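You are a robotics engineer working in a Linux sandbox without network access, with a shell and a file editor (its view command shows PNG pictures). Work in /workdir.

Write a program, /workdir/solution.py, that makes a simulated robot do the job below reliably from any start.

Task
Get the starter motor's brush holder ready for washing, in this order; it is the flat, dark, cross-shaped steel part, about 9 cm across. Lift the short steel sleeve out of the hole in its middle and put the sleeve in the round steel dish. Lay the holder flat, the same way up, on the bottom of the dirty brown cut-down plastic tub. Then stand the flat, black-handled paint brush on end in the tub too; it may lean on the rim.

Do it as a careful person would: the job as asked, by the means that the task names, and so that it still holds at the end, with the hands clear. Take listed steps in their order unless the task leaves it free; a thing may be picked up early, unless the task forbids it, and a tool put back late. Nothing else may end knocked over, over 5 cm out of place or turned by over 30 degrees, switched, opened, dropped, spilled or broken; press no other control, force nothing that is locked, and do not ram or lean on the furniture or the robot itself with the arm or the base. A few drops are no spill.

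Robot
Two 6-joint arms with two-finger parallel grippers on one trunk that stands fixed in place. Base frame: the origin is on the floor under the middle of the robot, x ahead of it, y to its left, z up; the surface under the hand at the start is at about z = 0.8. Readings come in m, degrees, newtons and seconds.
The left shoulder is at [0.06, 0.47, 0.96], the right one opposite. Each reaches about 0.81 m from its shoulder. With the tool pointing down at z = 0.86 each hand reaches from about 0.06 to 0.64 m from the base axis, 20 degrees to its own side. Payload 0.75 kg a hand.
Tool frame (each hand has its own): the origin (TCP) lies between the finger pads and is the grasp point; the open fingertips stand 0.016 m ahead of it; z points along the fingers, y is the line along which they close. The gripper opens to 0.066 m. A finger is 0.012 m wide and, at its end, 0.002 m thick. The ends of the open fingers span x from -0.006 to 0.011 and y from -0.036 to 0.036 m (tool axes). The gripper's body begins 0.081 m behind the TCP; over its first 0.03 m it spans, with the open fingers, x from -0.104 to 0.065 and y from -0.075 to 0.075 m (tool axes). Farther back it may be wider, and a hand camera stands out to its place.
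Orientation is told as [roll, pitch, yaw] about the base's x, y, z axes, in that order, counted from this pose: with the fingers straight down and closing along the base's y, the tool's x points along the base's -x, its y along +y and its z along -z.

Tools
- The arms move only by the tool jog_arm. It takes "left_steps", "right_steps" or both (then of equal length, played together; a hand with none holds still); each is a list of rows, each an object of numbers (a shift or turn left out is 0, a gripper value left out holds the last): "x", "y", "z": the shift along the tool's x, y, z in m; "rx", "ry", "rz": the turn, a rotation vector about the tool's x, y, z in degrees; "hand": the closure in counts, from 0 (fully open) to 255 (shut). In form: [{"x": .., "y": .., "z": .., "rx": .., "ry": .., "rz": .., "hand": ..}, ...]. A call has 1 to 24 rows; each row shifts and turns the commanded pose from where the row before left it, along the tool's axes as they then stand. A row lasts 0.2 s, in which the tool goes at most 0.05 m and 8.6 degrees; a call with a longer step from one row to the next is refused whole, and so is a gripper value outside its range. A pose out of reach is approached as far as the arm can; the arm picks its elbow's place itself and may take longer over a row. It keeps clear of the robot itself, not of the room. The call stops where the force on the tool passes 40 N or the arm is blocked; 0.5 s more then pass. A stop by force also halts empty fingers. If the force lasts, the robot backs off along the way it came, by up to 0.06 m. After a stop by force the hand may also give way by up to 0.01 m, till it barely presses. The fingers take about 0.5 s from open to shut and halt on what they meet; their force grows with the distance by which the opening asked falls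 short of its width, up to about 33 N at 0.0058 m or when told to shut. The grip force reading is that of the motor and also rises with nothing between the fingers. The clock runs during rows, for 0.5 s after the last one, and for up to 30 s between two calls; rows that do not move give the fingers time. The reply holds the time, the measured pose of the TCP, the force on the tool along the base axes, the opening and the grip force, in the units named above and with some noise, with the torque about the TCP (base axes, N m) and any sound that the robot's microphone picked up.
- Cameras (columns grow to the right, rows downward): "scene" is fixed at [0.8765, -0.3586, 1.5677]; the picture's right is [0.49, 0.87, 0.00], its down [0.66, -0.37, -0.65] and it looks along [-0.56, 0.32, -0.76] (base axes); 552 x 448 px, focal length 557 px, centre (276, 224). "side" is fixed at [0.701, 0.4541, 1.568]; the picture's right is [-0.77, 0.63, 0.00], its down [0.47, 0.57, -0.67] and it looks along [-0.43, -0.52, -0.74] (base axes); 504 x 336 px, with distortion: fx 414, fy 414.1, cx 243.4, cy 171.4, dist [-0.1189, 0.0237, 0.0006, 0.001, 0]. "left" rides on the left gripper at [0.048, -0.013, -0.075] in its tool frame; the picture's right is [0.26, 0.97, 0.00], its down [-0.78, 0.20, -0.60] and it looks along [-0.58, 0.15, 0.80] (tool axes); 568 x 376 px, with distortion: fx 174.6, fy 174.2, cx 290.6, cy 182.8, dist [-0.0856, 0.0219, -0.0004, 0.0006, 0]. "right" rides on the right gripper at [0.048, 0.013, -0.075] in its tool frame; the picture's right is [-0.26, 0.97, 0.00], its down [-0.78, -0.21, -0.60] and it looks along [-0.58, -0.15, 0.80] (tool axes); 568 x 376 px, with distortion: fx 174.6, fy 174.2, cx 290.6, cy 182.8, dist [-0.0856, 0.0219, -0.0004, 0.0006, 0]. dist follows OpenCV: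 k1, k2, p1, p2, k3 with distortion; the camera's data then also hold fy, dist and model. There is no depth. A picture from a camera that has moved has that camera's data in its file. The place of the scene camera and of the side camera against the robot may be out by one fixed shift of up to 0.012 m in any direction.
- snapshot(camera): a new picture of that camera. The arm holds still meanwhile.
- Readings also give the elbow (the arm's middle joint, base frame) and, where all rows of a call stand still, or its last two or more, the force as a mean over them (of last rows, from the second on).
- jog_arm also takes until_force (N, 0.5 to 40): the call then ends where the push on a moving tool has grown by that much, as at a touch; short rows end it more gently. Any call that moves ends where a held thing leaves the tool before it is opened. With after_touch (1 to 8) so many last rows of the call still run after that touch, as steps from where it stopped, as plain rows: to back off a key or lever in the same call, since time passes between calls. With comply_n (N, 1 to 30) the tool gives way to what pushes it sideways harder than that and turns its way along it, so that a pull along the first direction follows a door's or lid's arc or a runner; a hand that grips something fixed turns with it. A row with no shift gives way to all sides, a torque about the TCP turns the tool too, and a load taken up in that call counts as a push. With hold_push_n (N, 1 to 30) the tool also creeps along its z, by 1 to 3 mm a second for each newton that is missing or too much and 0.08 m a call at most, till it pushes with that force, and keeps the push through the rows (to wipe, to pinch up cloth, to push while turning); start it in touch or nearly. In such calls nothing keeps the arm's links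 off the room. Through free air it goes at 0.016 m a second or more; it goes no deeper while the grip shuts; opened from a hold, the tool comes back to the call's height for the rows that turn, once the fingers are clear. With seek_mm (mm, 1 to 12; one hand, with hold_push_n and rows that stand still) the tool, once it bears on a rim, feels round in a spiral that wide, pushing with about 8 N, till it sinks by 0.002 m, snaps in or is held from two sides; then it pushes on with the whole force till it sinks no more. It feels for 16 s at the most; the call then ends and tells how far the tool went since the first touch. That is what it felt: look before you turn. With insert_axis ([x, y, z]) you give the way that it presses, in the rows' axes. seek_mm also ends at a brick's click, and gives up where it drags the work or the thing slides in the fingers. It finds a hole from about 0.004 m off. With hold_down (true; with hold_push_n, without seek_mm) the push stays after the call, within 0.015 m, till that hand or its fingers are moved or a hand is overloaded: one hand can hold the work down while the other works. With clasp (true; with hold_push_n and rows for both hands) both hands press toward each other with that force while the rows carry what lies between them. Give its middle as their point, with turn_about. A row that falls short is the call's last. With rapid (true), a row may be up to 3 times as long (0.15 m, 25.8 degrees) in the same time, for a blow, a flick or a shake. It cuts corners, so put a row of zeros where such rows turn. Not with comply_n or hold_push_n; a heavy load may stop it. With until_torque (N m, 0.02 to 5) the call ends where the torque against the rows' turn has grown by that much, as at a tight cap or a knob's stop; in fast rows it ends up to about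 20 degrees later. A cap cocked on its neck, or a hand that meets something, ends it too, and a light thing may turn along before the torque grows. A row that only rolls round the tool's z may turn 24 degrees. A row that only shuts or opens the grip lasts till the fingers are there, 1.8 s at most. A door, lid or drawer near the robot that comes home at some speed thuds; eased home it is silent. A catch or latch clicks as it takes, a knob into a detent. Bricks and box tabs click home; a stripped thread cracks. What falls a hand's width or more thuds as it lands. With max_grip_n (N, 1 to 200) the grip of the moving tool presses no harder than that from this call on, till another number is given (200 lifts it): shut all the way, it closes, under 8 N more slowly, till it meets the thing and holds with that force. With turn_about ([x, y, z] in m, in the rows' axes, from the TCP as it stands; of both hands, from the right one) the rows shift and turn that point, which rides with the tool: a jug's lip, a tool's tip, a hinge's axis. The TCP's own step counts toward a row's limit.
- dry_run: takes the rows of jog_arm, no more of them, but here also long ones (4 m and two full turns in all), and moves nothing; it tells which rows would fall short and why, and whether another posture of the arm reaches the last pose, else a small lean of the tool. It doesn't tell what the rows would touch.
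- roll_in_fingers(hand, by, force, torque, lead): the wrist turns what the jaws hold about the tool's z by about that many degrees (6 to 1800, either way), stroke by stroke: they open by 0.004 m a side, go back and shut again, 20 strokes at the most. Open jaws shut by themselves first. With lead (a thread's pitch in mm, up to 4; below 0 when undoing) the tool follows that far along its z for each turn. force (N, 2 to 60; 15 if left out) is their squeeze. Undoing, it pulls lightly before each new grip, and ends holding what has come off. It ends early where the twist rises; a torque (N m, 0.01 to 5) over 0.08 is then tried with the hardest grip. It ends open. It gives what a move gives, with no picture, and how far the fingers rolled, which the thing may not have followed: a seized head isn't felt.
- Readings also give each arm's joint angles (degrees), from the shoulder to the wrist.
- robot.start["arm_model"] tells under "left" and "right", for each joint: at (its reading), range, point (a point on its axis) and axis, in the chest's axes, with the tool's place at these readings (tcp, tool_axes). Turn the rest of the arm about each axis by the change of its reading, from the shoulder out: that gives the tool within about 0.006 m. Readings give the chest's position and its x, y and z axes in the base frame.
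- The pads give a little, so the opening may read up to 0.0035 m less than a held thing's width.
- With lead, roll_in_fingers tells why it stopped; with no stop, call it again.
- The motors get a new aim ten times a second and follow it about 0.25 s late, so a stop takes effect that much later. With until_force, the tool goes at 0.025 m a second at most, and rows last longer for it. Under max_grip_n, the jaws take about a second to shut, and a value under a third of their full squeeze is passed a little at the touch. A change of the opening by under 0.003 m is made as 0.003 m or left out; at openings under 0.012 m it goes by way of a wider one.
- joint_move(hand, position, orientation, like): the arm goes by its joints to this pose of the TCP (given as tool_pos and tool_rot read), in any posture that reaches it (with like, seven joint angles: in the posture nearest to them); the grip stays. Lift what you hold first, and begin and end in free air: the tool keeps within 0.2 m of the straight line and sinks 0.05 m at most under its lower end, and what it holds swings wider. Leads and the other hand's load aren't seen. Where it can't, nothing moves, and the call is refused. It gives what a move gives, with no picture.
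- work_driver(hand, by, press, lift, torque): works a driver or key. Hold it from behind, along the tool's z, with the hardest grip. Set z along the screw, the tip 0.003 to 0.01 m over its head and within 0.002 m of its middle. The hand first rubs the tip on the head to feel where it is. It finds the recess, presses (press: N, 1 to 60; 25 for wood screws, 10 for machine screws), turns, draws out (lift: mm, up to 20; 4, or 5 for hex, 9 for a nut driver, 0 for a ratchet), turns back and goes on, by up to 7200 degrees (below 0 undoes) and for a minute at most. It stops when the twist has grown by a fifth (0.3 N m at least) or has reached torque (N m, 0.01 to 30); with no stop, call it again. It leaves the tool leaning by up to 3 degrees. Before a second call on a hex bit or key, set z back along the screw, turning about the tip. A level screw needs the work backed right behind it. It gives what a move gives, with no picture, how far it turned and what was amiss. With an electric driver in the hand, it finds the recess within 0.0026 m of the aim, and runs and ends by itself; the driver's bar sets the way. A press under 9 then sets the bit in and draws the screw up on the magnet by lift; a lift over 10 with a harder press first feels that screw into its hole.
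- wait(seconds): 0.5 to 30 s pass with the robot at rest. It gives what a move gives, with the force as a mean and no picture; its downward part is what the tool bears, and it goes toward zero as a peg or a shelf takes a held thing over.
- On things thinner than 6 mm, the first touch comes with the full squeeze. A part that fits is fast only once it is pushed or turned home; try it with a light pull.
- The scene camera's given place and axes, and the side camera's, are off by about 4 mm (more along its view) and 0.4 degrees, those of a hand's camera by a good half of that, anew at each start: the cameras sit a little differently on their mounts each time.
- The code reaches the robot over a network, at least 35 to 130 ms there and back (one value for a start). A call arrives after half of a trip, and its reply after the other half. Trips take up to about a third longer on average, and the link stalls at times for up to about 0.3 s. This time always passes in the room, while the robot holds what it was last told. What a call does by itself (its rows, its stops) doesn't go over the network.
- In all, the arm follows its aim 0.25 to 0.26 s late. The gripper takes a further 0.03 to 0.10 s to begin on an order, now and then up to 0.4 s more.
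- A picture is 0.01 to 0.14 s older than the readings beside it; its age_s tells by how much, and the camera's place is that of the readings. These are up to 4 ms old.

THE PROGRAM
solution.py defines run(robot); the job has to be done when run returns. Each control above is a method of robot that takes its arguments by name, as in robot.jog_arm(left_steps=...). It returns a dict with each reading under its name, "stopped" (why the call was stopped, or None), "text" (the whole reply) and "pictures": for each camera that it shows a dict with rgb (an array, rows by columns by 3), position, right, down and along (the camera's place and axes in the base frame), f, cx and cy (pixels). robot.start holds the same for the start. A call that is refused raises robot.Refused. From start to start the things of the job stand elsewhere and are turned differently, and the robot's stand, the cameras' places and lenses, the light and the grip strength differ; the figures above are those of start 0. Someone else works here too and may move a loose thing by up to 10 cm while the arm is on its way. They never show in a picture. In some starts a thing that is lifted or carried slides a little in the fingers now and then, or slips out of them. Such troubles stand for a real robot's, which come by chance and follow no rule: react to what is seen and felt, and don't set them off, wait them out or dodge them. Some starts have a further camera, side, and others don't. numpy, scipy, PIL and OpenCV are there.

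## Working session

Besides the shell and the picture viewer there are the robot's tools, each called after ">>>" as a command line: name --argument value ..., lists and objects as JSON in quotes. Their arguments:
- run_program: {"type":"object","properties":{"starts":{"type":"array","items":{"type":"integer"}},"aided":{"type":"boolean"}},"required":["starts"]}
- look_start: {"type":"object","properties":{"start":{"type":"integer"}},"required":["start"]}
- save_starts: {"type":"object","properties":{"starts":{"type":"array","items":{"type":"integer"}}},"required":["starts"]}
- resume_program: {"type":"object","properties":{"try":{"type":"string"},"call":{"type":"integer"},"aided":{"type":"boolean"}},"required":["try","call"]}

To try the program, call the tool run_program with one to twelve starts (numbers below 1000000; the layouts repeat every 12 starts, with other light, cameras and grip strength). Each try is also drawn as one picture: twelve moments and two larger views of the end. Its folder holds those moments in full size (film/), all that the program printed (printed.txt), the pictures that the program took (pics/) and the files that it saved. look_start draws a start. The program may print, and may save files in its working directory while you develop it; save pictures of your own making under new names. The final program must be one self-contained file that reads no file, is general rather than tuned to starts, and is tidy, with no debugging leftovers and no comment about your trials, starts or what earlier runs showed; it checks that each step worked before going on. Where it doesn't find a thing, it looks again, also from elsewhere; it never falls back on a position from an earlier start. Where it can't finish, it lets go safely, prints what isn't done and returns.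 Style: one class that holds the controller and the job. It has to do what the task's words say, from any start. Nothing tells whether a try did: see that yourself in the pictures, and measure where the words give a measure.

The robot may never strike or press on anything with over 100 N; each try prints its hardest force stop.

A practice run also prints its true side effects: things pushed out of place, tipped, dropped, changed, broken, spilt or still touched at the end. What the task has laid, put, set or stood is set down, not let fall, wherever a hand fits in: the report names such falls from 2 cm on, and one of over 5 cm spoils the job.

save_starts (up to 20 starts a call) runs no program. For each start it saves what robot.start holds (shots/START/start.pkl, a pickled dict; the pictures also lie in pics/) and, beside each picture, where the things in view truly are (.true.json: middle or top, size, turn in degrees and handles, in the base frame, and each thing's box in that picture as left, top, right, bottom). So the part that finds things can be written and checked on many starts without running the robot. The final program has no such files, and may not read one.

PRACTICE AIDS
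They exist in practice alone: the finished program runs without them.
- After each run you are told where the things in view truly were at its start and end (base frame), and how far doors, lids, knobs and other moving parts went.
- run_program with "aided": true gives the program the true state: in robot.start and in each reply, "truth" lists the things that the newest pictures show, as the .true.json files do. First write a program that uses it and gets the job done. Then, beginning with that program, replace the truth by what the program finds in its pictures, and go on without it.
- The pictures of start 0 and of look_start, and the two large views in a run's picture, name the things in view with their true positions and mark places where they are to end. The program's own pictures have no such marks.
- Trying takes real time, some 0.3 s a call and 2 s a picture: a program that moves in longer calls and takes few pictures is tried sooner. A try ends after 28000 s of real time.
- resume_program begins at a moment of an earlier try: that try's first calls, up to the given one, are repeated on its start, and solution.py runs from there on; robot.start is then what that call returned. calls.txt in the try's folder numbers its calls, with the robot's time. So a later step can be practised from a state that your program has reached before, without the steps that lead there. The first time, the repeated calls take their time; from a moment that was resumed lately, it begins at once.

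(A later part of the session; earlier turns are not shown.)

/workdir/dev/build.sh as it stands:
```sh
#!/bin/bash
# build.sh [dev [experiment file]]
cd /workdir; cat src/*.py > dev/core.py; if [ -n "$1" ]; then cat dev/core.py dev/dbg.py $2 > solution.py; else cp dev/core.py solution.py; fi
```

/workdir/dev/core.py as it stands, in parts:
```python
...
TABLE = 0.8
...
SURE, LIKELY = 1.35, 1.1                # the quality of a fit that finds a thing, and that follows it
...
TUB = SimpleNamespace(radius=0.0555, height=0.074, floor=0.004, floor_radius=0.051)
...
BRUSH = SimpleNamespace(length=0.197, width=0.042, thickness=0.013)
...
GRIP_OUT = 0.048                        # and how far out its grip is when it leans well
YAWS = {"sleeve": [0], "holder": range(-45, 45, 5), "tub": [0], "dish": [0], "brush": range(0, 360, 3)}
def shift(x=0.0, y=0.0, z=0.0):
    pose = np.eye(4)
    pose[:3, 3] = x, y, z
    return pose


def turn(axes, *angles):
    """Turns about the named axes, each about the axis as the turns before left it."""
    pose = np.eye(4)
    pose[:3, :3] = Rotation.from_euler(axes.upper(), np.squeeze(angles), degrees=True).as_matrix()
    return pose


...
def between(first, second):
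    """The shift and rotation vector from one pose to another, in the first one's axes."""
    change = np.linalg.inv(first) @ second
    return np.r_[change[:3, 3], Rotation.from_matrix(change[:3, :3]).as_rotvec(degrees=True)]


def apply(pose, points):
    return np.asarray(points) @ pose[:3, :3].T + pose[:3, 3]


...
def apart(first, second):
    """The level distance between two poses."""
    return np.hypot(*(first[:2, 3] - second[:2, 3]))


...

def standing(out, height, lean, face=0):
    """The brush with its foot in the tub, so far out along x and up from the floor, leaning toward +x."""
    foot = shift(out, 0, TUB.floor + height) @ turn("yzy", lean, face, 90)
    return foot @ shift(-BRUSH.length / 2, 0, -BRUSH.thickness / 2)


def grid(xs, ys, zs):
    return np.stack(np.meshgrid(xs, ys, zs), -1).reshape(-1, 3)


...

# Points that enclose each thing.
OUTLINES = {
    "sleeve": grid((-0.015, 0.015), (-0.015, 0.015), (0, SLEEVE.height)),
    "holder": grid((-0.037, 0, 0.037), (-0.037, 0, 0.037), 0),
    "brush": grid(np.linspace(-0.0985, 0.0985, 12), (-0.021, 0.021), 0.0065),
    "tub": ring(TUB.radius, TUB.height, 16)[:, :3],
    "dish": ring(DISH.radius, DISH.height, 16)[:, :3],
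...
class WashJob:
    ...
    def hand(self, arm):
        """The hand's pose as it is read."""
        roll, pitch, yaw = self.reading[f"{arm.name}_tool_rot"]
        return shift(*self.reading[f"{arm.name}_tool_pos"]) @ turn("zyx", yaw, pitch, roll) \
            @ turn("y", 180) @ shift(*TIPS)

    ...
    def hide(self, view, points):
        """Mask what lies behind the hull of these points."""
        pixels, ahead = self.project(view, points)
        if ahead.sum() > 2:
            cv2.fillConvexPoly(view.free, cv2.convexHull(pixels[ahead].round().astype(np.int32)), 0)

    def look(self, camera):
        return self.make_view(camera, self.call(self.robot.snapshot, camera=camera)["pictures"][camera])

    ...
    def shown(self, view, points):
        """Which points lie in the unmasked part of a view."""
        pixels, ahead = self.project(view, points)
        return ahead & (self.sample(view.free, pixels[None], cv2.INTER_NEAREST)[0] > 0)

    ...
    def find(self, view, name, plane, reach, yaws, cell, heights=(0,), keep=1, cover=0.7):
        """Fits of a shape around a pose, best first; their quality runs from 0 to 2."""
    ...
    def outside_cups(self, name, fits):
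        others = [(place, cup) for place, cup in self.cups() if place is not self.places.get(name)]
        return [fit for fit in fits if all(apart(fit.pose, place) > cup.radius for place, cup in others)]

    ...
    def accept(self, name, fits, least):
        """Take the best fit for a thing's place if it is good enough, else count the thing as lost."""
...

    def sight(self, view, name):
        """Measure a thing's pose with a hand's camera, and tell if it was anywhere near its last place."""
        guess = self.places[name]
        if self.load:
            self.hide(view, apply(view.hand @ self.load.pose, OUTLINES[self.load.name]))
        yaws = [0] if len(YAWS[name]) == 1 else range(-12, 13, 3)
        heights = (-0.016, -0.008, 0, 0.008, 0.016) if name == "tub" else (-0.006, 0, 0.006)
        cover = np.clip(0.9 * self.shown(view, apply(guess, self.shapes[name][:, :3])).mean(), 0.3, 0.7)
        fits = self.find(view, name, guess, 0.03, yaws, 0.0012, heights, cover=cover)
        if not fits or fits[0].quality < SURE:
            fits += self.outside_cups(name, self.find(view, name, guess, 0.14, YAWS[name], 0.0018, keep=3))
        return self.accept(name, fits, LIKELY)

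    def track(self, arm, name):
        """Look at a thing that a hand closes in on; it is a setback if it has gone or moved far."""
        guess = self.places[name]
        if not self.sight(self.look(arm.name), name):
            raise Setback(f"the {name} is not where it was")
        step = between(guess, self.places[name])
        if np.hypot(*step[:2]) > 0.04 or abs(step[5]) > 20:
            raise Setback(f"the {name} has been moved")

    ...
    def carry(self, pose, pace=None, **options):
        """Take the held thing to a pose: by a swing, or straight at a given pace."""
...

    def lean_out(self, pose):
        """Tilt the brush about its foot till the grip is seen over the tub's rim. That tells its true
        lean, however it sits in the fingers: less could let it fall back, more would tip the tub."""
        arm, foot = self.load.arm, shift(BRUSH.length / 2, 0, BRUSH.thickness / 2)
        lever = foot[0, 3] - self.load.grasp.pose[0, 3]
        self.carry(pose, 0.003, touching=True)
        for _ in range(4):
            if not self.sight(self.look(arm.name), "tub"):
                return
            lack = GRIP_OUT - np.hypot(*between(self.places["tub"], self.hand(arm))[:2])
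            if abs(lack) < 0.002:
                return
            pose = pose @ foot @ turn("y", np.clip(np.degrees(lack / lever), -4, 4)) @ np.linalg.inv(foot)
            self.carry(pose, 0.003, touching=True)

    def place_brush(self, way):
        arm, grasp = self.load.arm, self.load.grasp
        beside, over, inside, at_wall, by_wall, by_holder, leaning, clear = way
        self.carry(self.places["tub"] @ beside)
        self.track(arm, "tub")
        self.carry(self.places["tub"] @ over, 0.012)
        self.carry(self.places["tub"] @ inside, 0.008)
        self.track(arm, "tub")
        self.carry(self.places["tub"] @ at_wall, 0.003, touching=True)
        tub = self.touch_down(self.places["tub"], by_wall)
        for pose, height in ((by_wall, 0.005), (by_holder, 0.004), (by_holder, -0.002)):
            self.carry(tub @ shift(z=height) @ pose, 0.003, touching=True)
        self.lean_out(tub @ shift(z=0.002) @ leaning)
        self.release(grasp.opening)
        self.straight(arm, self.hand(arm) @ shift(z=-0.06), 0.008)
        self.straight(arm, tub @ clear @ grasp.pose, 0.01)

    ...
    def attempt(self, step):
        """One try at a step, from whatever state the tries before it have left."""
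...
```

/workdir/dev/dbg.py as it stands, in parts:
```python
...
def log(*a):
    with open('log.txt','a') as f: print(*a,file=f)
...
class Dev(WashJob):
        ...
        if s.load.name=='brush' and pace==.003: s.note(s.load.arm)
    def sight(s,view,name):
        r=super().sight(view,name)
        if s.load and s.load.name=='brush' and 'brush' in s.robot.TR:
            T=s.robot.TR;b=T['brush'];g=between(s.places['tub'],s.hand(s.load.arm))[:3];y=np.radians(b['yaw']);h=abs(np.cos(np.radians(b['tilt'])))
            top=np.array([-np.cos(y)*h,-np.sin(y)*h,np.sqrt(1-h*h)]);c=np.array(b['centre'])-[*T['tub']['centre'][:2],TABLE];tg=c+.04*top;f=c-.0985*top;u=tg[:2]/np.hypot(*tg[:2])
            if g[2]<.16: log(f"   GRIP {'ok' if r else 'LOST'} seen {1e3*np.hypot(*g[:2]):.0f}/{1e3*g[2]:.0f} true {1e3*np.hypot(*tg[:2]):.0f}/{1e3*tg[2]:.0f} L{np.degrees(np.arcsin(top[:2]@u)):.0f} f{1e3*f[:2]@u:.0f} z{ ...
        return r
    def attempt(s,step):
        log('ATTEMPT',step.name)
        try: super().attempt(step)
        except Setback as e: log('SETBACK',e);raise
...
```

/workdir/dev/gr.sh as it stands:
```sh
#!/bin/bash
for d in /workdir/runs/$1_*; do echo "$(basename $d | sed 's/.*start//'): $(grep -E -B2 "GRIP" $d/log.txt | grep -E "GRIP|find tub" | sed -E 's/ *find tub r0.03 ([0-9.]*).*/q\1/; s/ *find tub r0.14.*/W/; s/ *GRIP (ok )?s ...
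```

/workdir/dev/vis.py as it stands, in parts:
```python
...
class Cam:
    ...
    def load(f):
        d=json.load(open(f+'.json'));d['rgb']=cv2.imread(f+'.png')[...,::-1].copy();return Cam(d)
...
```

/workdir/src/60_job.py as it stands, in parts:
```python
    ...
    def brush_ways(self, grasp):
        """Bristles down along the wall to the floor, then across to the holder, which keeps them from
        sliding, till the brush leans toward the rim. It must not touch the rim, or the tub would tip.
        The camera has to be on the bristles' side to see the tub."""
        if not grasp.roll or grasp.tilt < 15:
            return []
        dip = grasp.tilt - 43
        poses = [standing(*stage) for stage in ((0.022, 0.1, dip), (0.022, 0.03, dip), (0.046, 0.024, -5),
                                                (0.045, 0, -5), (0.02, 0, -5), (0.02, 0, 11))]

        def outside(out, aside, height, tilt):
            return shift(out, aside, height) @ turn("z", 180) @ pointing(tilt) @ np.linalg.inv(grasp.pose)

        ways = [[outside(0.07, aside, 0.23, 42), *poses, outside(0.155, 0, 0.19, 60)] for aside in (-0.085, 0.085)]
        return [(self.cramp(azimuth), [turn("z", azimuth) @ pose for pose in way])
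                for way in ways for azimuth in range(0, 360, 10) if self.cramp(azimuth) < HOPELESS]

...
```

```bash
cd /workdir && python - <<'E'
import re
p='src/50_find.py';s=open(p).read()
old=s[s.index("    def sight(self, view, name):"):s.index("    def track(self, arm, name):")]
new='''    def find_near(self, view, name, guess, heights):
        """Fits of a thing close to a guess, in what a held thing leaves free of a view."""
        if self.load:
            self.hide(view, apply(view.hand @ self.load.pose, OUTLINES[self.load.name]))
        yaws = [0] if len(YAWS[name]) == 1 else range(-12, 13, 3)
        cover = np.clip(0.9 * self.shown(view, apply(guess, self.shapes[name][:, :3])).mean(), 0.3, 0.7)
        return self.find(view, name, guess, 0.03, yaws, 0.0012, heights, cover=cover)

    def sight(self, view, name):
        """Measure a thing's pose with a hand's camera, and tell if it was anywhere near its last place."""
        guess = self.places[name]
        heights = (-0.016, -0.008, 0, 0.008, 0.016) if name == "tub" else (-0.006, 0, 0.006)
        fits = self.find_near(view, name, guess, heights)
        if not fits or fits[0].quality < SURE:
            fits += self.outside_cups(name, self.find(view, name, guess, 0.14, YAWS[name], 0.0018, keep=3))
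        return self.accept(name, fits, LIKELY)

'''
open(p,'w').write(s.replace(old,new))
p='src/60_job.py';s=open(p).read()
old=s[s.index("    def lean_out(self, pose):"):s.index("    def place_brush(self, way):")]
new='''    def tub_around(self, brush):
        """Look for the tub on whose floor the held brush stands; None if it is not clearly seen there."""
        guess = self.places["tub"]
        guess = guess @ shift(z=between(guess, brush @ FOOT)[2] - TUB.floor)
        fits = self.find_near(self.look(self.load.arm.name), "tub", guess, (-0.006, -0.003, 0, 0.003, 0.006))
        return next((fit.pose for fit in fits if fit.quality > SURE
                     and abs(between(fit.pose, brush @ FOOT)[2] - TUB.floor) < 0.01), None)

    def lean_out(self, pose):
        """Tilt the brush about its foot till the grip is seen over the tub's rim. That tells its true
        lean, however it sits in the fingers: less could let it fall back, more would tip the tub."""
        arm, lever = self.load.arm, apart(FOOT, self.load.grasp.pose)
        self.carry(pose, 0.003, touching=True)
        for _ in range(3):
            brush = self.hand(arm) @ self.load.pose
            tub = self.tub_around(brush)
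            if tub is None:
                return
            self.places["tub"] = tub
            aside = between(brush, tub @ shift(z=TUB.height))[1]
            lack = GRIP_OUT - np.hypot(*between(tub, self.hand(arm) @ self.load.pose @ shift(y=aside)
                                                @ self.load.grasp.pose)[:2])
            if abs(lack) < 0.0025 and abs(aside) < 0.006:
                return
            tilt = turn("y", np.clip(np.degrees(lack / lever), -4, 4))
            pose = pose @ shift(y=np.clip(aside, -0.008, 0.008)) @ FOOT @ tilt @ np.linalg.inv(FOOT)
            self.carry(pose, 0.003, touching=True)

'''
new=new.replace('''            lack = GRIP_OUT - np.hypot(*between(tub, self.hand(arm) @ self.load.pose @ shift(y=aside)
                                                @ self.load.grasp.pose)[:2])
''','''            lack = GRIP_OUT - np.hypot(*between(tub, brush @ shift(y=aside) @ grip)[:2])
''').replace("arm, lever = self.load.arm, apart(FOOT, self.load.grasp.pose)","arm, grip = self.load.arm, self.load.grasp.pose").replace("lack / lever","lack / apart(FOOT, grip)")
s=s.replace(old,new).replace("((by_wall, 0.005), (by_holder, 0.004), (by_holder, -0.002))","((by_wall, 0.003), (by_holder, 0.001), (by_holder, -0.002))")
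open(p,'w').write(s)
p='src/00_head.py';s=open(p).read()
old=s[s.index("def standing("):s.index("def grid(")]
new='''def standing(out, height, lean, face=0):
    """The brush with its foot in the tub, so far out along x and up from the floor, leaning toward +x."""
    return shift(out, 0, TUB.floor + height) @ turn("yzy", lean, face, 90) @ np.linalg.inv(FOOT)


'''
s=s.replace(old,new).replace("# Points that enclose each thing.\n","# The end of the bristles, seen from the brush.\nFOOT = shift(BRUSH.length / 2, 0, BRUSH.thickness / 2)\n\n# Points that enclose each thing.\n")
open(p,'w').write(s)
p='dev/dbg.py';s=open(p).read()
old=s[s.index("    def sight(s,view,name):"):s.index("    def attempt(s,step):")]
new='''    def tub_around(s,brush):
        r=super().tub_around(brush)
        if 'brush' in s.robot.TR:
            tub=s.places['tub'] if r is None else r
            T=s.robot.TR;b=T['brush'];g=between(tub,s.hand(s.load.arm))[:3];y=np.radians(b['yaw']);h=abs(np.cos(np.radians(b['tilt'])))
            top=np.array([-np.cos(y)*h,-np.sin(y)*h,np.sqrt(1-h*h)]);c=np.array(b['centre'])-[*T['tub']['centre'][:2],TABLE];tg=c+.04*top;f=c-.0985*top;u=tg[:2]/np.hypot(*tg[:2])
            a=between(brush,tub@shift(z=TUB.height))[1];ta=-(c-.025*top)[:2]@brush[:2,1]
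            log(f"   GRIP {'ok' if r is not None else 'LOST'} seen {1e3*np.hypot(*g[:2]):.0f}/{1e3*g[2]:.0f}a{1e3*a:.0f} true {1e3*np.hypot(*tg[:2]):.0f}/{1e3*tg[2]:.0f}a{1e3*ta:.0f} L{np.degrees(np.arcsin(top[:2]@u)):.0f} f{1e3*f[:2]@u:.0f} z{1e3*(b['foot_top_z'][0]-.804):.0f} t{T['tub']['tilt']}")
        return r
'''
open(p,'w').write(s.replace(old,new))
E
sed -n '/def tub_around/,/def stands_up/p' src/60_job.py; dev/build.sh dev; python -c "
import sys;sys.path.insert(0,'dev');import core as C,numpy as np
print(C.standing(.02,0,11).round(4))"; awk 'length>120' dev/core.py
```

```text
    def tub_around(self, brush):
        """Look for the tub on whose floor the held brush stands; None if it is not clearly seen there."""
        guess = self.places["tub"]
        guess = guess @ shift(z=between(guess, brush @ FOOT)[2] - TUB.floor)
        fits = self.find_near(self.look(self.load.arm.name), "tub", guess, (-0.006, -0.003, 0, 0.003, 0.006))
        return next((fit.pose for fit in fits if fit.quality > SURE
                     and abs(between(fit.pose, brush @ FOOT)[2] - TUB.floor) < 0.01), None)

    def lean_out(self, pose):
        """Tilt the brush about its foot till the grip is seen over the tub's rim. That tells its true
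        lean, however it sits in the fingers: less could let it fall back, more would tip the tub."""
        arm, grip = self.load.arm, self.load.grasp.pose
        self.carry(pose, 0.003, touching=True)
        for _ in range(3):
            brush = self.hand(arm) @ self.load.pose
            tub = self.tub_around(brush)
            if tub is None:
                return
            self.places["tub"] = tub
            aside = between(brush, tub @ shift(z=TUB.height))[1]
            lack = GRIP_OUT - np.hypot(*between(tub, brush @ shift(y=aside) @ grip)[:2])
            if abs(lack) < 0.0025 and abs(aside) < 0.006:
                return
            tilt = turn("y", np.clip(np.degrees(lack / apart(FOOT, grip)), -4, 4))
            pose = pose @ shift(y=np.clip(aside, -0.008, 0.008)) @ FOOT @ tilt @ np.linalg.inv(FOOT)
            self.carry(pose, 0.003, touching=True)

    def place_brush(self, way):
        arm, grasp = self.load.arm, self.load.grasp
        beside, over, inside, at_wall, by_wall, by_holder, leaning, clear = way
        self.carry(self.places["tub"] @ beside)
        self.track(arm, "tub")
        self.carry(self.places["tub"] @ over, 0.012)
        self.carry(self.places["tub"] @ inside, 0.008)
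        self.track(arm, "tub")
        self.carry(self.places["tub"] @ at_wall, 0.003, touching=True)
        tub = self.touch_down(self.places["tub"], by_wall)
        for pose, height in ((by_wall, 0.003), (by_holder, 0.001), (by_holder, -0.002)):
            self.carry(tub @ shift(z=height) @ pose, 0.003, touching=True)
        self.lean_out(tub @ shift(z=0.002) @ leaning)
        self.release(grasp.opening)
        self.straight(arm, self.hand(arm) @ shift(z=-0.06), 0.008)
        self.straight(arm, tub @ clear @ grasp.pose, 0.01)

    @staticmethod
    def stands_up(pose):
[[-0.1908  0.      0.9816  0.0324]
 [ 0.      1.      0.      0.    ]
 [-0.9816  0.     -0.1908  0.1019]
 [ 0.      0.      0.      1.    ]]
```

>>> run_program --starts '[130,131,132,133,134,135,136,137]' --aided true

```text
start 130: the program ran to its end; ended at 207 s after 101 calls; force stops 0; side effects: none; picture: runs/030_start130/film.png
truly, at the start (base frame, m): keeper sleeve middle [0.41, -0.05, 0.809], turned -90.0 degrees; dish top [0.448, 0.187, 0.814], turned 129.0 degrees; brush holder middle [0.41, -0.05, 0.806], turned -90.0 degrees; wash tub top [0.518, -0.106, 0.804], turned 1.0 degrees; paint brush middle [0.419, -0.274, 0.806], turned 32.0 degrees; cut-down tub middle [0.518, -0.106, 0.837], turned 1.0 degrees; steel parts dish middle [0.448, 0.187, 0.821], turned 129.0 degrees; scrap of emery cloth middle [0.662, -0.215, 0.806], its own corners [[0.646, -0.172, 0.805], [0.642, -0.257, 0.807], [0.679, -0.258, 0.806], [0.682, -0.174, 0.807]], 94% lying open
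truly, at the end (base frame, m): keeper sleeve middle [0.449, 0.184, 0.823], turned -60.0 degrees; dish top [0.448, 0.187, 0.814], turned 129.0 degrees; brush holder middle [0.523, -0.094, 0.81], turned -83.0 degrees; wash tub top [0.513, -0.104, 0.804], turned -6.0 degrees; paint brush middle [0.497, -0.156, 0.897], turned 92.0 degrees; cut-down tub middle [0.513, -0.104, 0.837], turned -6.0 degrees; steel parts dish middle [0.448, 0.187, 0.821], turned 129.0 degrees
truly, parts that move: centre plate turns from 0 (shut) to 360 (open) degrees: 0 at the start, 0 to 0 on the way, 0 at the end; shift fork turns from 0 (shut) to 22 (open) degrees: -0 at the start, -0 to -0 on the way, -0 at the end; drive pinion slides from 0 (shut) to 15 (open) mm: -0 at the start, -0 to -0 on the way, -0 at the end; spring coil slides from 0 (shut) to 5 (open) mm: 0 at the start, 0 to 0 on the way, 0 at the end
Setback: the brush has to be taken in another grasp.

start 131: the program ran to its end; ended at 160 s after 80 calls; force stops 0; side effects: none; picture: runs/030_start131/film.png
truly, at the start (base frame, m): keeper sleeve middle [0.41, 0.0, 0.809], turned -90.0 degrees; dish top [0.345, 0.269, 0.814], turned 178.0 degrees; brush holder middle [0.41, 0.0, 0.806], turned -90.0 degrees; wash tub top [0.55, 0.02, 0.804], turned -90.0 degrees; paint brush middle [0.386, -0.168, 0.806], turned -55.0 degrees; cut-down tub middle [0.55, 0.02, 0.837], turned -90.0 degrees; steel parts dish middle [0.345, 0.269, 0.821], turned 178.0 degrees
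truly, at the end (base frame, m): keeper sleeve middle [0.343, 0.265, 0.823], turned -83.0 degrees; dish top [0.345, 0.269, 0.814], turned 178.0 degrees; brush holder middle [0.556, 0.009, 0.81], turned -128.0 degrees; wash tub top [0.545, 0.015, 0.804], turned -88.0 degrees; paint brush middle [0.498, -0.002, 0.901], turned 22.0 degrees; cut-down tub middle [0.545, 0.015, 0.837], turned -88.0 degrees; steel parts dish middle [0.345, 0.269, 0.821], turned 178.0 degrees
truly, parts that move: centre plate turns from 0 (shut) to 360 (open) degrees: 0 at the start, 0 to 0 on the way, 0 at the end; shift fork turns from 0 (shut) to 22 (open) degrees: -0 at the start, -0 to -0 on the way, -0 at the end; drive pinion slides from 0 (shut) to 15 (open) mm: -0 at the start, -0 to -0 on the way, -0 at the end; tester switch turns from -18 (shut) to 18 (open) degrees: -17.9 at the start, -17.9 to -17.9 on the way, -17.9 at the end; spring coil slides from 0 (shut) to 5 (open) mm: 0 at the start, 0 to 0 on the way, 0 at the end; spray trigger turns from 0 (shut) to 16 (open) degrees: -0 at the start, -0 to -0 on the way, -0 at the end

start 132: the program ran to its end; ended at 158 s after 79 calls; force stops 0; side effects: none; picture: runs/030_start132/film.png
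truly, at the start (base frame, m): keeper sleeve middle [0.41, -0.05, 0.809], turned -90.0 degrees; dish top [0.421, 0.183, 0.814], turned -64.0 degrees; brush holder middle [0.41, -0.05, 0.806], turned -90.0 degrees; wash tub top [0.55, -0.03, 0.804], turned -90.0 degrees; paint brush middle [0.438, -0.294, 0.806], turned -6.0 degrees; cut-down tub middle [0.55, -0.03, 0.837], turned -90.0 degrees; steel parts dish middle [0.421, 0.183, 0.821], turned -64.0 degrees; scrap of emery cloth middle [0.662, -0.215, 0.806], its own corners [[0.646, -0.172, 0.805], [0.642, -0.257, 0.807], [0.679, -0.258, 0.806], [0.682, -0.174, 0.807]], 94% lying open
truly, at the end (base frame, m): keeper sleeve middle [0.423, 0.182, 0.823], turned -79.0 degrees; dish top [0.421, 0.183, 0.814], turned -64.0 degrees; brush holder middle [0.56, -0.017, 0.81], turned -65.0 degrees; wash tub top [0.549, -0.024, 0.804], turned -89.0 degrees; paint brush middle [0.531, -0.069, 0.902], turned 69.0 degrees; cut-down tub middle [0.549, -0.024, 0.837], turned -89.0 degrees; steel parts dish middle [0.421, 0.183, 0.821], turned -64.0 degrees
truly, parts that move: centre plate turns from 0 (shut) to 360 (open) degrees: 0 at the start, 0 to 0 on the way, 0 at the end; shift fork turns from 0 (shut) to 22 (open) degrees: -0 at the start, -0 to -0 on the way, -0 at the end; drive pinion slides from 0 (shut) to 15 (open) mm: -0 at the start, -0 to -0 on the way, -0 at the end; spring coil slides from 0 (shut) to 5 (open) mm: 0 at the start, 0 to 0 on the way, 0 at the end; spray trigger turns from 0 (shut) to 16 (open) degrees: -0 at the start, -0 to -0 on the way, -0 at the end

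start 133: the program ran to its end; ended at 168 s after 83 calls; force stops 0; side effects: none; picture: runs/030_start133/film.png
truly, at the start (base frame, m): keeper sleeve middle [0.41, -0.1, 0.809], turned -90.0 degrees; dish top [0.46, 0.146, 0.814], turned -27.0 degrees; brush holder middle [0.41, -0.1, 0.806], turned -90.0 degrees; wash tub top [0.532, -0.088, 0.804], turned -91.0 degrees; paint brush middle [0.525, -0.328, 0.806], turned 136.0 degrees; cut-down tub middle [0.532, -0.088, 0.837], turned -91.0 degrees; steel parts dish middle [0.46, 0.146, 0.821], turned -27.0 degrees
truly, at the end (base frame, m): keeper sleeve middle [0.461, 0.145, 0.823], turned -80.0 degrees; dish top [0.46, 0.146, 0.814], turned -27.0 degrees; brush holder middle [0.538, -0.08, 0.81], turned -69.0 degrees; wash tub top [0.529, -0.091, 0.804], turned -91.0 degrees; paint brush middle [0.512, -0.139, 0.9], turned 70.0 degrees; cut-down tub middle [0.529, -0.091, 0.837], turned -91.0 degrees; steel parts dish middle [0.46, 0.146, 0.821], turned -27.0 degrees; tester switch middle [0.668, 0.432, 0.824], turned to -17.9 degrees (shut -18.0, open 18.0)
truly, parts that move: centre plate turns from 0 (shut) to 360 (open) degrees: 0 at the start, 0 to 0 on the way, 0 at the end; shift fork turns from 0 (shut) to 22 (open) degrees: -0 at the start, -0 to -0 on the way, -0 at the end; drive pinion slides from 0 (shut) to 15 (open) mm: -0 at the start, -0 to -0 on the way, -0 at the end; tester switch turns from -18 (shut) to 18 (open) degrees: -17.9 at the start, -17.9 to -17.9 on the way, -17.9 at the end; spring coil slides from 0 (shut) to 5 (open) mm: 0 at the start, 0 to 0 on the way, 0 at the end

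start 134: the program ran to its end; ended at 165 s after 82 calls; force stops 0; side effects: none; picture: runs/030_start134/film.png
truly, at the start (base frame, m): keeper sleeve middle [0.36, -0.1, 0.809], turned -90.0 degrees; dish top [0.332, 0.104, 0.814], turned -26.0 degrees; brush holder middle [0.36, -0.1, 0.806], turned -90.0 degrees; wash tub top [0.5, -0.08, 0.804], turned -90.0 degrees; paint brush middle [0.349, -0.359, 0.806], turned 153.0 degrees; cut-down tub middle [0.5, -0.08, 0.837], turned -90.0 degrees; steel parts dish middle [0.332, 0.104, 0.821], turned -26.0 degrees; carbon brush middle [0.628, -0.358, 0.811], turned -80.0 degrees; scrap of emery cloth middle [0.612, -0.265, 0.806], its own corners [[0.596, -0.222, 0.805], [0.592, -0.307, 0.807], [0.629, -0.308, 0.806], [0.632, -0.224, 0.807]], 94% lying open; carbon brush middle [0.64, -0.322, 0.811], turned 10.0 degrees; solenoid plunger middle [0.672, -0.255, 0.813], turned -80.0 degrees; starter armature middle [0.691, -0.16, 0.834], turned -131.0 degrees; worn carbon brush middle [0.727, -0.42, 0.811], turned -120.0 degrees; green screwdriver middle [0.705, -0.406, 0.814], turned -156.0 degrees; shaft cap middle [0.734, -0.27, 0.811], turned -90.0 degrees; rubber ring middle [0.722, -0.233, 0.806], turned -90.0 degrees
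truly, at the end (base frame, m): keeper sleeve middle [0.336, 0.102, 0.823], turned -30.0 degrees; dish top [0.332, 0.104, 0.814], turned -26.0 degrees; brush holder middle [0.512, -0.083, 0.81], turned -75.0 degrees; wash tub top [0.5, -0.082, 0.804], turned -89.0 degrees; paint brush middle [0.453, -0.065, 0.901], turned -31.0 degrees; cut-down tub middle [0.5, -0.082, 0.837], turned -89.0 degrees; steel parts dish middle [0.332, 0.104, 0.821], turned -26.0 degrees; carbon brush middle [0.628, -0.358, 0.811], turned -80.0 degrees; scrap of emery cloth middle [0.612, -0.265, 0.806], its own corners [[0.596, -0.222, 0.805], [0.592, -0.307, 0.807], [0.629, -0.308, 0.806], [0.632, -0.224, 0.807]], 94% lying open; carbon brush middle [0.64, -0.322, 0.811], turned 10.0 degrees; new carbon brush middle [0.62, 0.57, 0.807], turned -50.0 degrees
truly, parts that move: centre plate turns from 0 (shut) to 360 (open) degrees: 0 at the start, 0 to 0 on the way, 0 at the end; shift fork turns from 0 (shut) to 22 (open) degrees: -0 at the start, -0 to -0 on the way, -0 at the end; drive pinion slides from 0 (shut) to 15 (open) mm: -0 at the start, -0 to -0 on the way, -0 at the end; tester switch turns from -18 (shut) to 18 (open) degrees: -17.9 at the start, -17.9 to -17.9 on the way, -17.9 at the end; spray trigger turns from 0 (shut) to 16 (open) degrees: -0 at the start, -0 to -0 on the way, -0 at the end
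Setback: the holder has been moved.

start 135: the program ran to its end; ended at 162 s after 81 calls; force stops 0; side effects: none; picture: runs/030_start135/film.png
truly, at the start (base frame, m): keeper sleeve middle [0.36, -0.05, 0.809], turned -90.0 degrees; dish top [0.436, 0.213, 0.814], turned 16.0 degrees; brush holder middle [0.36, -0.05, 0.806], turned -90.0 degrees; wash tub top [0.5, -0.03, 0.804], turned -90.0 degrees; paint brush middle [0.313, -0.278, 0.806], turned -156.0 degrees; cut-down tub middle [0.5, -0.03, 0.837], turned -90.0 degrees; steel parts dish middle [0.436, 0.213, 0.821], turned 16.0 degrees; scrap of emery cloth middle [0.612, -0.215, 0.806], its own corners [[0.596, -0.172, 0.805], [0.592, -0.257, 0.807], [0.629, -0.258, 0.806], [0.632, -0.174, 0.807]], 94% lying open; taped carton middle [0.655, 0.013, 0.818], turned -89.0 degrees
truly, at the end (base frame, m): keeper sleeve middle [0.437, 0.207, 0.823], turned -58.0 degrees; dish top [0.436, 0.213, 0.814], turned 16.0 degrees; brush holder middle [0.51, -0.03, 0.81], turned -72.0 degrees; wash tub top [0.499, -0.038, 0.804], turned -91.0 degrees; paint brush middle [0.483, -0.082, 0.902], turned 65.0 degrees; cut-down tub middle [0.499, -0.038, 0.837], turned -91.0 degrees; steel parts dish middle [0.436, 0.213, 0.821], turned 16.0 degrees; tester switch middle [0.618, 0.482, 0.824], turned to -17.9 degrees (shut -18.0, open 18.0); carbon brush middle [0.628, -0.308, 0.811], turned -80.0 degrees; scrap of emery cloth middle [0.612, -0.215, 0.806], its own corners [[0.596, -0.172, 0.805], [0.592, -0.257, 0.807], [0.629, -0.258, 0.806], [0.632, -0.174, 0.807]], 94% lying open; carbon brush middle [0.64, -0.272, 0.811], turned 10.0 degrees
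truly, parts that move: centre plate turns from 0 (shut) to 360 (open) degrees: 0 at the start, 0 to 0 on the way, 0 at the end; shift fork turns from 0 (shut) to 22 (open) degrees: -0 at the start, -0 to -0 on the way, -0 at the end; drive pinion slides from 0 (shut) to 15 (open) mm: -0 at the start, -0 to -0 on the way, -0 at the end; tester switch turns from -18 (shut) to 18 (open) degrees: -17.9 at the start, -17.9 to -17.9 on the way, -17.9 at the end; spring coil slides from 0 (shut) to 5 (open) mm: 0 at the start, 0 to 0 on the way, 0 at the end; spray trigger turns from 0 (shut) to 16 (open) degrees: -0 at the start, -0 to -0 on the way, -0 at the end

start 136: the program ran to its end; ended at 163 s after 79 calls; force stops 0; side effects: none; picture: runs/030_start136/film.png
truly, at the start (base frame, m): keeper sleeve middle [0.41, 0.0, 0.809], turned -90.0 degrees; dish top [0.383, 0.245, 0.814], turned 50.0 degrees; brush holder middle [0.41, 0.0, 0.806], turned -90.0 degrees; wash tub top [0.55, 0.02, 0.804], turned -90.0 degrees; paint brush middle [0.496, -0.145, 0.806], turned -24.0 degrees; cut-down tub middle [0.55, 0.02, 0.837], turned -90.0 degrees; steel parts dish middle [0.383, 0.245, 0.821], turned 50.0 degrees
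truly, at the end (base frame, m): keeper sleeve middle [0.383, 0.243, 0.823], turned -57.0 degrees; dish top [0.383, 0.245, 0.814], turned 50.0 degrees; brush holder middle [0.564, 0.013, 0.81], turned -123.0 degrees; wash tub top [0.552, 0.018, 0.804], turned -92.0 degrees; paint brush middle [0.505, 0.003, 0.901], turned 17.0 degrees; cut-down tub middle [0.552, 0.018, 0.837], turned -92.0 degrees; steel parts dish middle [0.383, 0.245, 0.821], turned 50.0 degrees
truly, parts that move: centre plate turns from 0 (shut) to 360 (open) degrees: 0 at the start, 0 to 0 on the way, 0 at the end; shift fork turns from 0 (shut) to 22 (open) degrees: -0 at the start, -0 to -0 on the way, -0 at the end; drive pinion slides from 0 (shut) to 15 (open) mm: -0 at the start, -0 to -0 on the way, -0 at the end; tester switch turns from -18 (shut) to 18 (open) degrees: -17.9 at the start, -17.9 to -17.9 on the way, -17.9 at the end; spring coil slides from 0 (shut) to 5 (open) mm: 0 at the start, 0 to 0 on the way, 0 at the end

start 137: the program ran to its end; ended at 166 s after 82 calls; force stops 0; side effects: none; picture: runs/030_start137/film.png
truly, at the start (base frame, m): keeper sleeve middle [0.36, -0.1, 0.809], turned -90.0 degrees; dish top [0.352, 0.123, 0.814], turned -78.0 degrees; brush holder middle [0.36, -0.1, 0.806], turned -90.0 degrees; paint brush middle [0.441, -0.352, 0.806], turned 62.0 degrees; cut-down tub middle [0.5, -0.08, 0.837], turned -90.0 degrees; steel parts dish middle [0.352, 0.123, 0.821], turned -78.0 degrees; scrap of emery cloth middle [0.612, -0.265, 0.806], its own corners [[0.596, -0.222, 0.805], [0.592, -0.307, 0.807], [0.629, -0.308, 0.806], [0.632, -0.224, 0.807]], 94% lying open; taped carton middle [0.655, -0.037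, 0.818], turned -89.0 degrees
truly, at the end (base frame, m): keeper sleeve middle [0.351, 0.12, 0.823], turned -79.0 degrees; dish top [0.352, 0.123, 0.814], turned -78.0 degrees; brush holder middle [0.516, -0.076, 0.81], turned -64.0 degrees; paint brush middle [0.454, -0.068, 0.901], turned 1.0 degrees; cut-down tub middle [0.503, -0.079, 0.837], turned -90.0 degrees; steel parts dish middle [0.352, 0.123, 0.821], turned -78.0 degrees; carbon brush middle [0.628, -0.358, 0.811], turned -80.0 degrees; scrap of emery cloth middle [0.612, -0.265, 0.806], its own corners [[0.596, -0.222, 0.805], [0.592, -0.307, 0.807], [0.629, -0.308, 0.806], [0.632, -0.224, 0.807]], 94% lying open; carbon brush middle [0.64, -0.322, 0.811], turned 10.0 degrees
truly, parts that move: centre plate turns from 0 (shut) to 360 (open) degrees: 0 at the start, 0 to 0 on the way, 0 at the end; shift fork turns from 0 (shut) to 22 (open) degrees: -0 at the start, -0 to -0 on the way, -0 at the end; drive pinion slides from 0 (shut) to 15 (open) mm: -0 at the start, -0 to -0 on the way, -0 at the end; spring coil slides from 0 (shut) to 5 (open) mm: 0 at the start, 0 to 0 on the way, 0 at the end
```

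```bash
cd /workdir && dev/gr.sh 030; python dev/t_foot.py 030
```

```text
130: q1.79  31/142a15 T 35/144a14 L5 f23 z1 t0 | q1.89  37/141a12 T 42/142a12 L9 f20 z0 t0 | q1.85  44/139a10 T 47/141a9 L13 f16 z0 t0  => 114 0.803
131: q1.71  40/138a-0 T 44/142a-0 L7 f28 z0 t0 | q1.67  47/137a0 T 51/141a1 L10 f27 z-1 t0  => 103 0.804
132: q1.80  51/138a1 T 56/141a3 L12 f28 z0 t0 | q1.79  50/140a-2 T 55/142a-1 L10 f31 z0 t0  => 101 0.804
133: q1.71  41/137a9 T 46/142a7 L8 f26 z-1 t0 | q1.55  48/137a6 T 53/140a4 L12 f24 z-1 t0 | q1.59  47/137a1 T 52/140a-1 L12 f23 z0 t0  => 108 0.804
134: q1.50  42/144a2 T 49/148a4 L9 f28 z4 t0 | q1.58  50/143a-1 T 54/145a0 L11 f28 z3 t0  => 103 0.803
135: q1.81  40/142a-1 T 45/142a-1 L5 f33 z-1 t0 | q1.80  47/141a-2 T 52/142a-1 L8 f33 z-1 t0  => 98 0.803
136: q1.70  45/143a-1 T 49/142a0 L9 f27 z0 t0 | q1.64  48/143a-1 T 52/141a-0 L11 f26 z0 t0  => 104 0.804
137: q1.48  42/136a2 T 47/144a3 L8 f29 z0 t0 | q1.63  47/135a1 T 54/142a2 L10 f30 z0 t0  => 103 0.803
30_start130 // => z-4 L90 // -1/2/r6 1/3/r5 1/4/r-11 1/4/r-10 1/8/r16L6 0/2/r14L10 0/3/r6L14 -1/2/r5L16 => z-2 L23
30_start131 // -1/-5/r15 -1/-5/r15 -1/-5/r13 2/-4/r-4 2/-4/r-3 0/1/r26L7 -1/-1/r27L10 => z0 L13
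30_start132 // 0/-1/r28 1/1/r26 4/2/r14 0/-2/r14 0/2/r27L12 0/-1/r31L10 => z0 L11
30_start133 // -1/-2/r16 -1/-2/r16 0/-2/r15 0/-3/r-3 0/-3/r-1 -1/2/r25L8 -1/-1/r23L12 0/-1/r23L12 => z0 L18
30_start134 // 4/-1/r19 7/3/r19 4/-1/r4 0/-5/r5 4/4/r28L9 3/3/r25L11 => z-1 L13
30_start135 // -1/-3/r14 -1/-3/r14 0/-3/r12 -1/-3/r-5 -1/-3/r-5 -1/3/r33L5 -1/3/r33L8 => z-1 L8
30_start136 // -1/1/r20 2/3/r20 1/1/r7 1/1/r7 0/4/r27L9 0/3/r26L11 => z0 L14
30_start137 // 2/-6/r28 -1/-9/r27 -1/-10/r25 4/-4/r27 0/-8/r2 0/-8/r1 0/-9/r28L8 0/-4/r28L10 => z-1 L13
```

```bash
cd /workdir && sed -i 's/(0.02, 0, -5), (0.02, 0, 11))/(0.02, 0, -5), (0.02, 0, 12))/' src/60_job.py && grep -n "0.02, 0, 12" src/60_job.py && dev/build.sh && awk 'length>120' solution.py; wc solution.py; grep -n -i -E "truth|open\(|pickle|debug|start [0-9]|trial|run [0-9]" solution.py; sed -n 36,50p solution.py; sed -n '/def clearance/,/def free_spots/p' solution.py
```

```text
178:                                                (0.045, 0, -5), (0.02, 0, -5), (0.02, 0, 12))]
 1086  6966 58137 solution.py
SAG = np.array([[0, 1.45, 0, 0, 0, 0], [0, 4.6, 0, 0, 0, 0]])

SLEEVE = SimpleNamespace(radius=0.015, wall=0.0026, height=0.018)
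HOLDER = SimpleNamespace(outer=0.0368, half=0.0086, wall=0.0016, height=0.0128)
TUB = SimpleNamespace(radius=0.0555, height=0.074, floor=0.004, floor_radius=0.051)
DISH = SimpleNamespace(radius=0.0745, height=0.042, floor=0.0138, floor_radius=0.0626)
CUPS = {"tub": TUB, "dish": DISH}
BRUSH = SimpleNamespace(length=0.197, width=0.042, thickness=0.013)
FOOT_LIMIT = np.sqrt(TUB.floor_radius ** 2 - BRUSH.width ** 2 / 4)    # how far out the brush fits on the tub's floor
RIM_LIMIT = 0.0495                      # and how far out at its rim
GRIP_OUT = 0.048                        # and how far out its grip is when it leans well
YAWS = {"sleeve": [0], "holder": range(-45, 45, 5), "tub": [0], "dish": [0], "brush": range(0, 360, 3)}


def shift(x=0.0, y=0.0, z=0.0):
    def clearance(self, arm, pose):
        """The least distance of a hand from the walls of the tub and the dish, and of its body from the table."""
        points = apply(pose, arm.points) - [0, 0, TABLE]
        gaps = [points[arm.points[:, 2] < -0.08, 2].min()]
        for place, cup in self.cups():
            beside = np.hypot(*(points - place[:3, 3])[:, :2].T) - cup.radius
            gaps.append(np.hypot(beside, np.maximum(points[:, 2] - cup.height, 0)).min())
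        return min(gaps)

    def strain(self, arm, poses, tight=False):
        """How hard a series of hand poses is: near 0 if easy, and over 1 if it asks too much of the
        arm's reach or joints or, unless it is meant to be tight, leaves too little room. Turning
        the joints far counts too, as that changes the error of their readings."""
        joints = np.array([self.inverse(arm, pose) for pose in poses])
        slack = np.minimum(joints - arm.limits[:, 0], arm.limits[:, 1] - joints)[:, [0, 1, 3, 4, 5]].min()
        room = 1 if tight else min(self.clearance(arm, pose) for pose in poses)
        parts = [(max(self.stretch(arm, pose) for pose in poses) - 0.53) / (STRETCH + 0.004 - 0.53),
                 (30 - slack) / 24, (30 - joints[:, 4].min()) / 22, (0.025 - room) / 0.02]
        return (np.maximum(parts, 0) ** 4).sum() + (np.ptp(joints, axis=0).max() / 120) ** 2

    def best_way(self, arm, step, grasp):
        """The easiest way to put a thing in its place from this grasp, and its strain."""
        goal = level(self.places[step.goal])

        def cost(bother, way):
            poses = [goal @ pose @ grasp.pose for pose in way]
            twist = self.inverse(arm, poses[0])[5] - self.joints(arm)[5] if self.load else 0
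            return bother + self.strain(arm, poses, tight=step.name == "holder") + (twist / 400) ** 2

        return min(((cost(bother, way), way) for bother, way in step.ways(grasp)),
                   key=lambda option: option[0], default=(np.inf, None))

    def prospects(self, step):
        """Each arm and grasp, with how much harder it makes the placing than the best of them."""
        options = [(arm, grasp, self.best_way(arm, step, grasp)[0])
                   for arm in self.arms.values() for grasp in step.grasps()]
        least = min(strain for _, _, strain in options)
        if least > HOPELESS:
            raise Setback(f"neither hand can get at the {step.goal}")
        return [(arm, grasp, strain - least) for arm, grasp, strain in options]

    def best_grasp(self, place, prospects):
        """The cost, arm, side of the thing and grasp that suit both pick and place, or else the pick."""
        options = []
        for arm, grasp, onward in prospects:
            for side in grasp.sides:
                strain = self.strain(arm, [place @ turn("z", side) @ pose for pose in grasp.stages + [grasp.pose]])
                cost = strain + grasp.bother + min(onward, DETOUR) + DETOUR * (strain > BEARABLE)
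                options.append((cost, arm, side, grasp))
        return min(options, key=lambda option: option[0])

    def free_spots(self, name):
```

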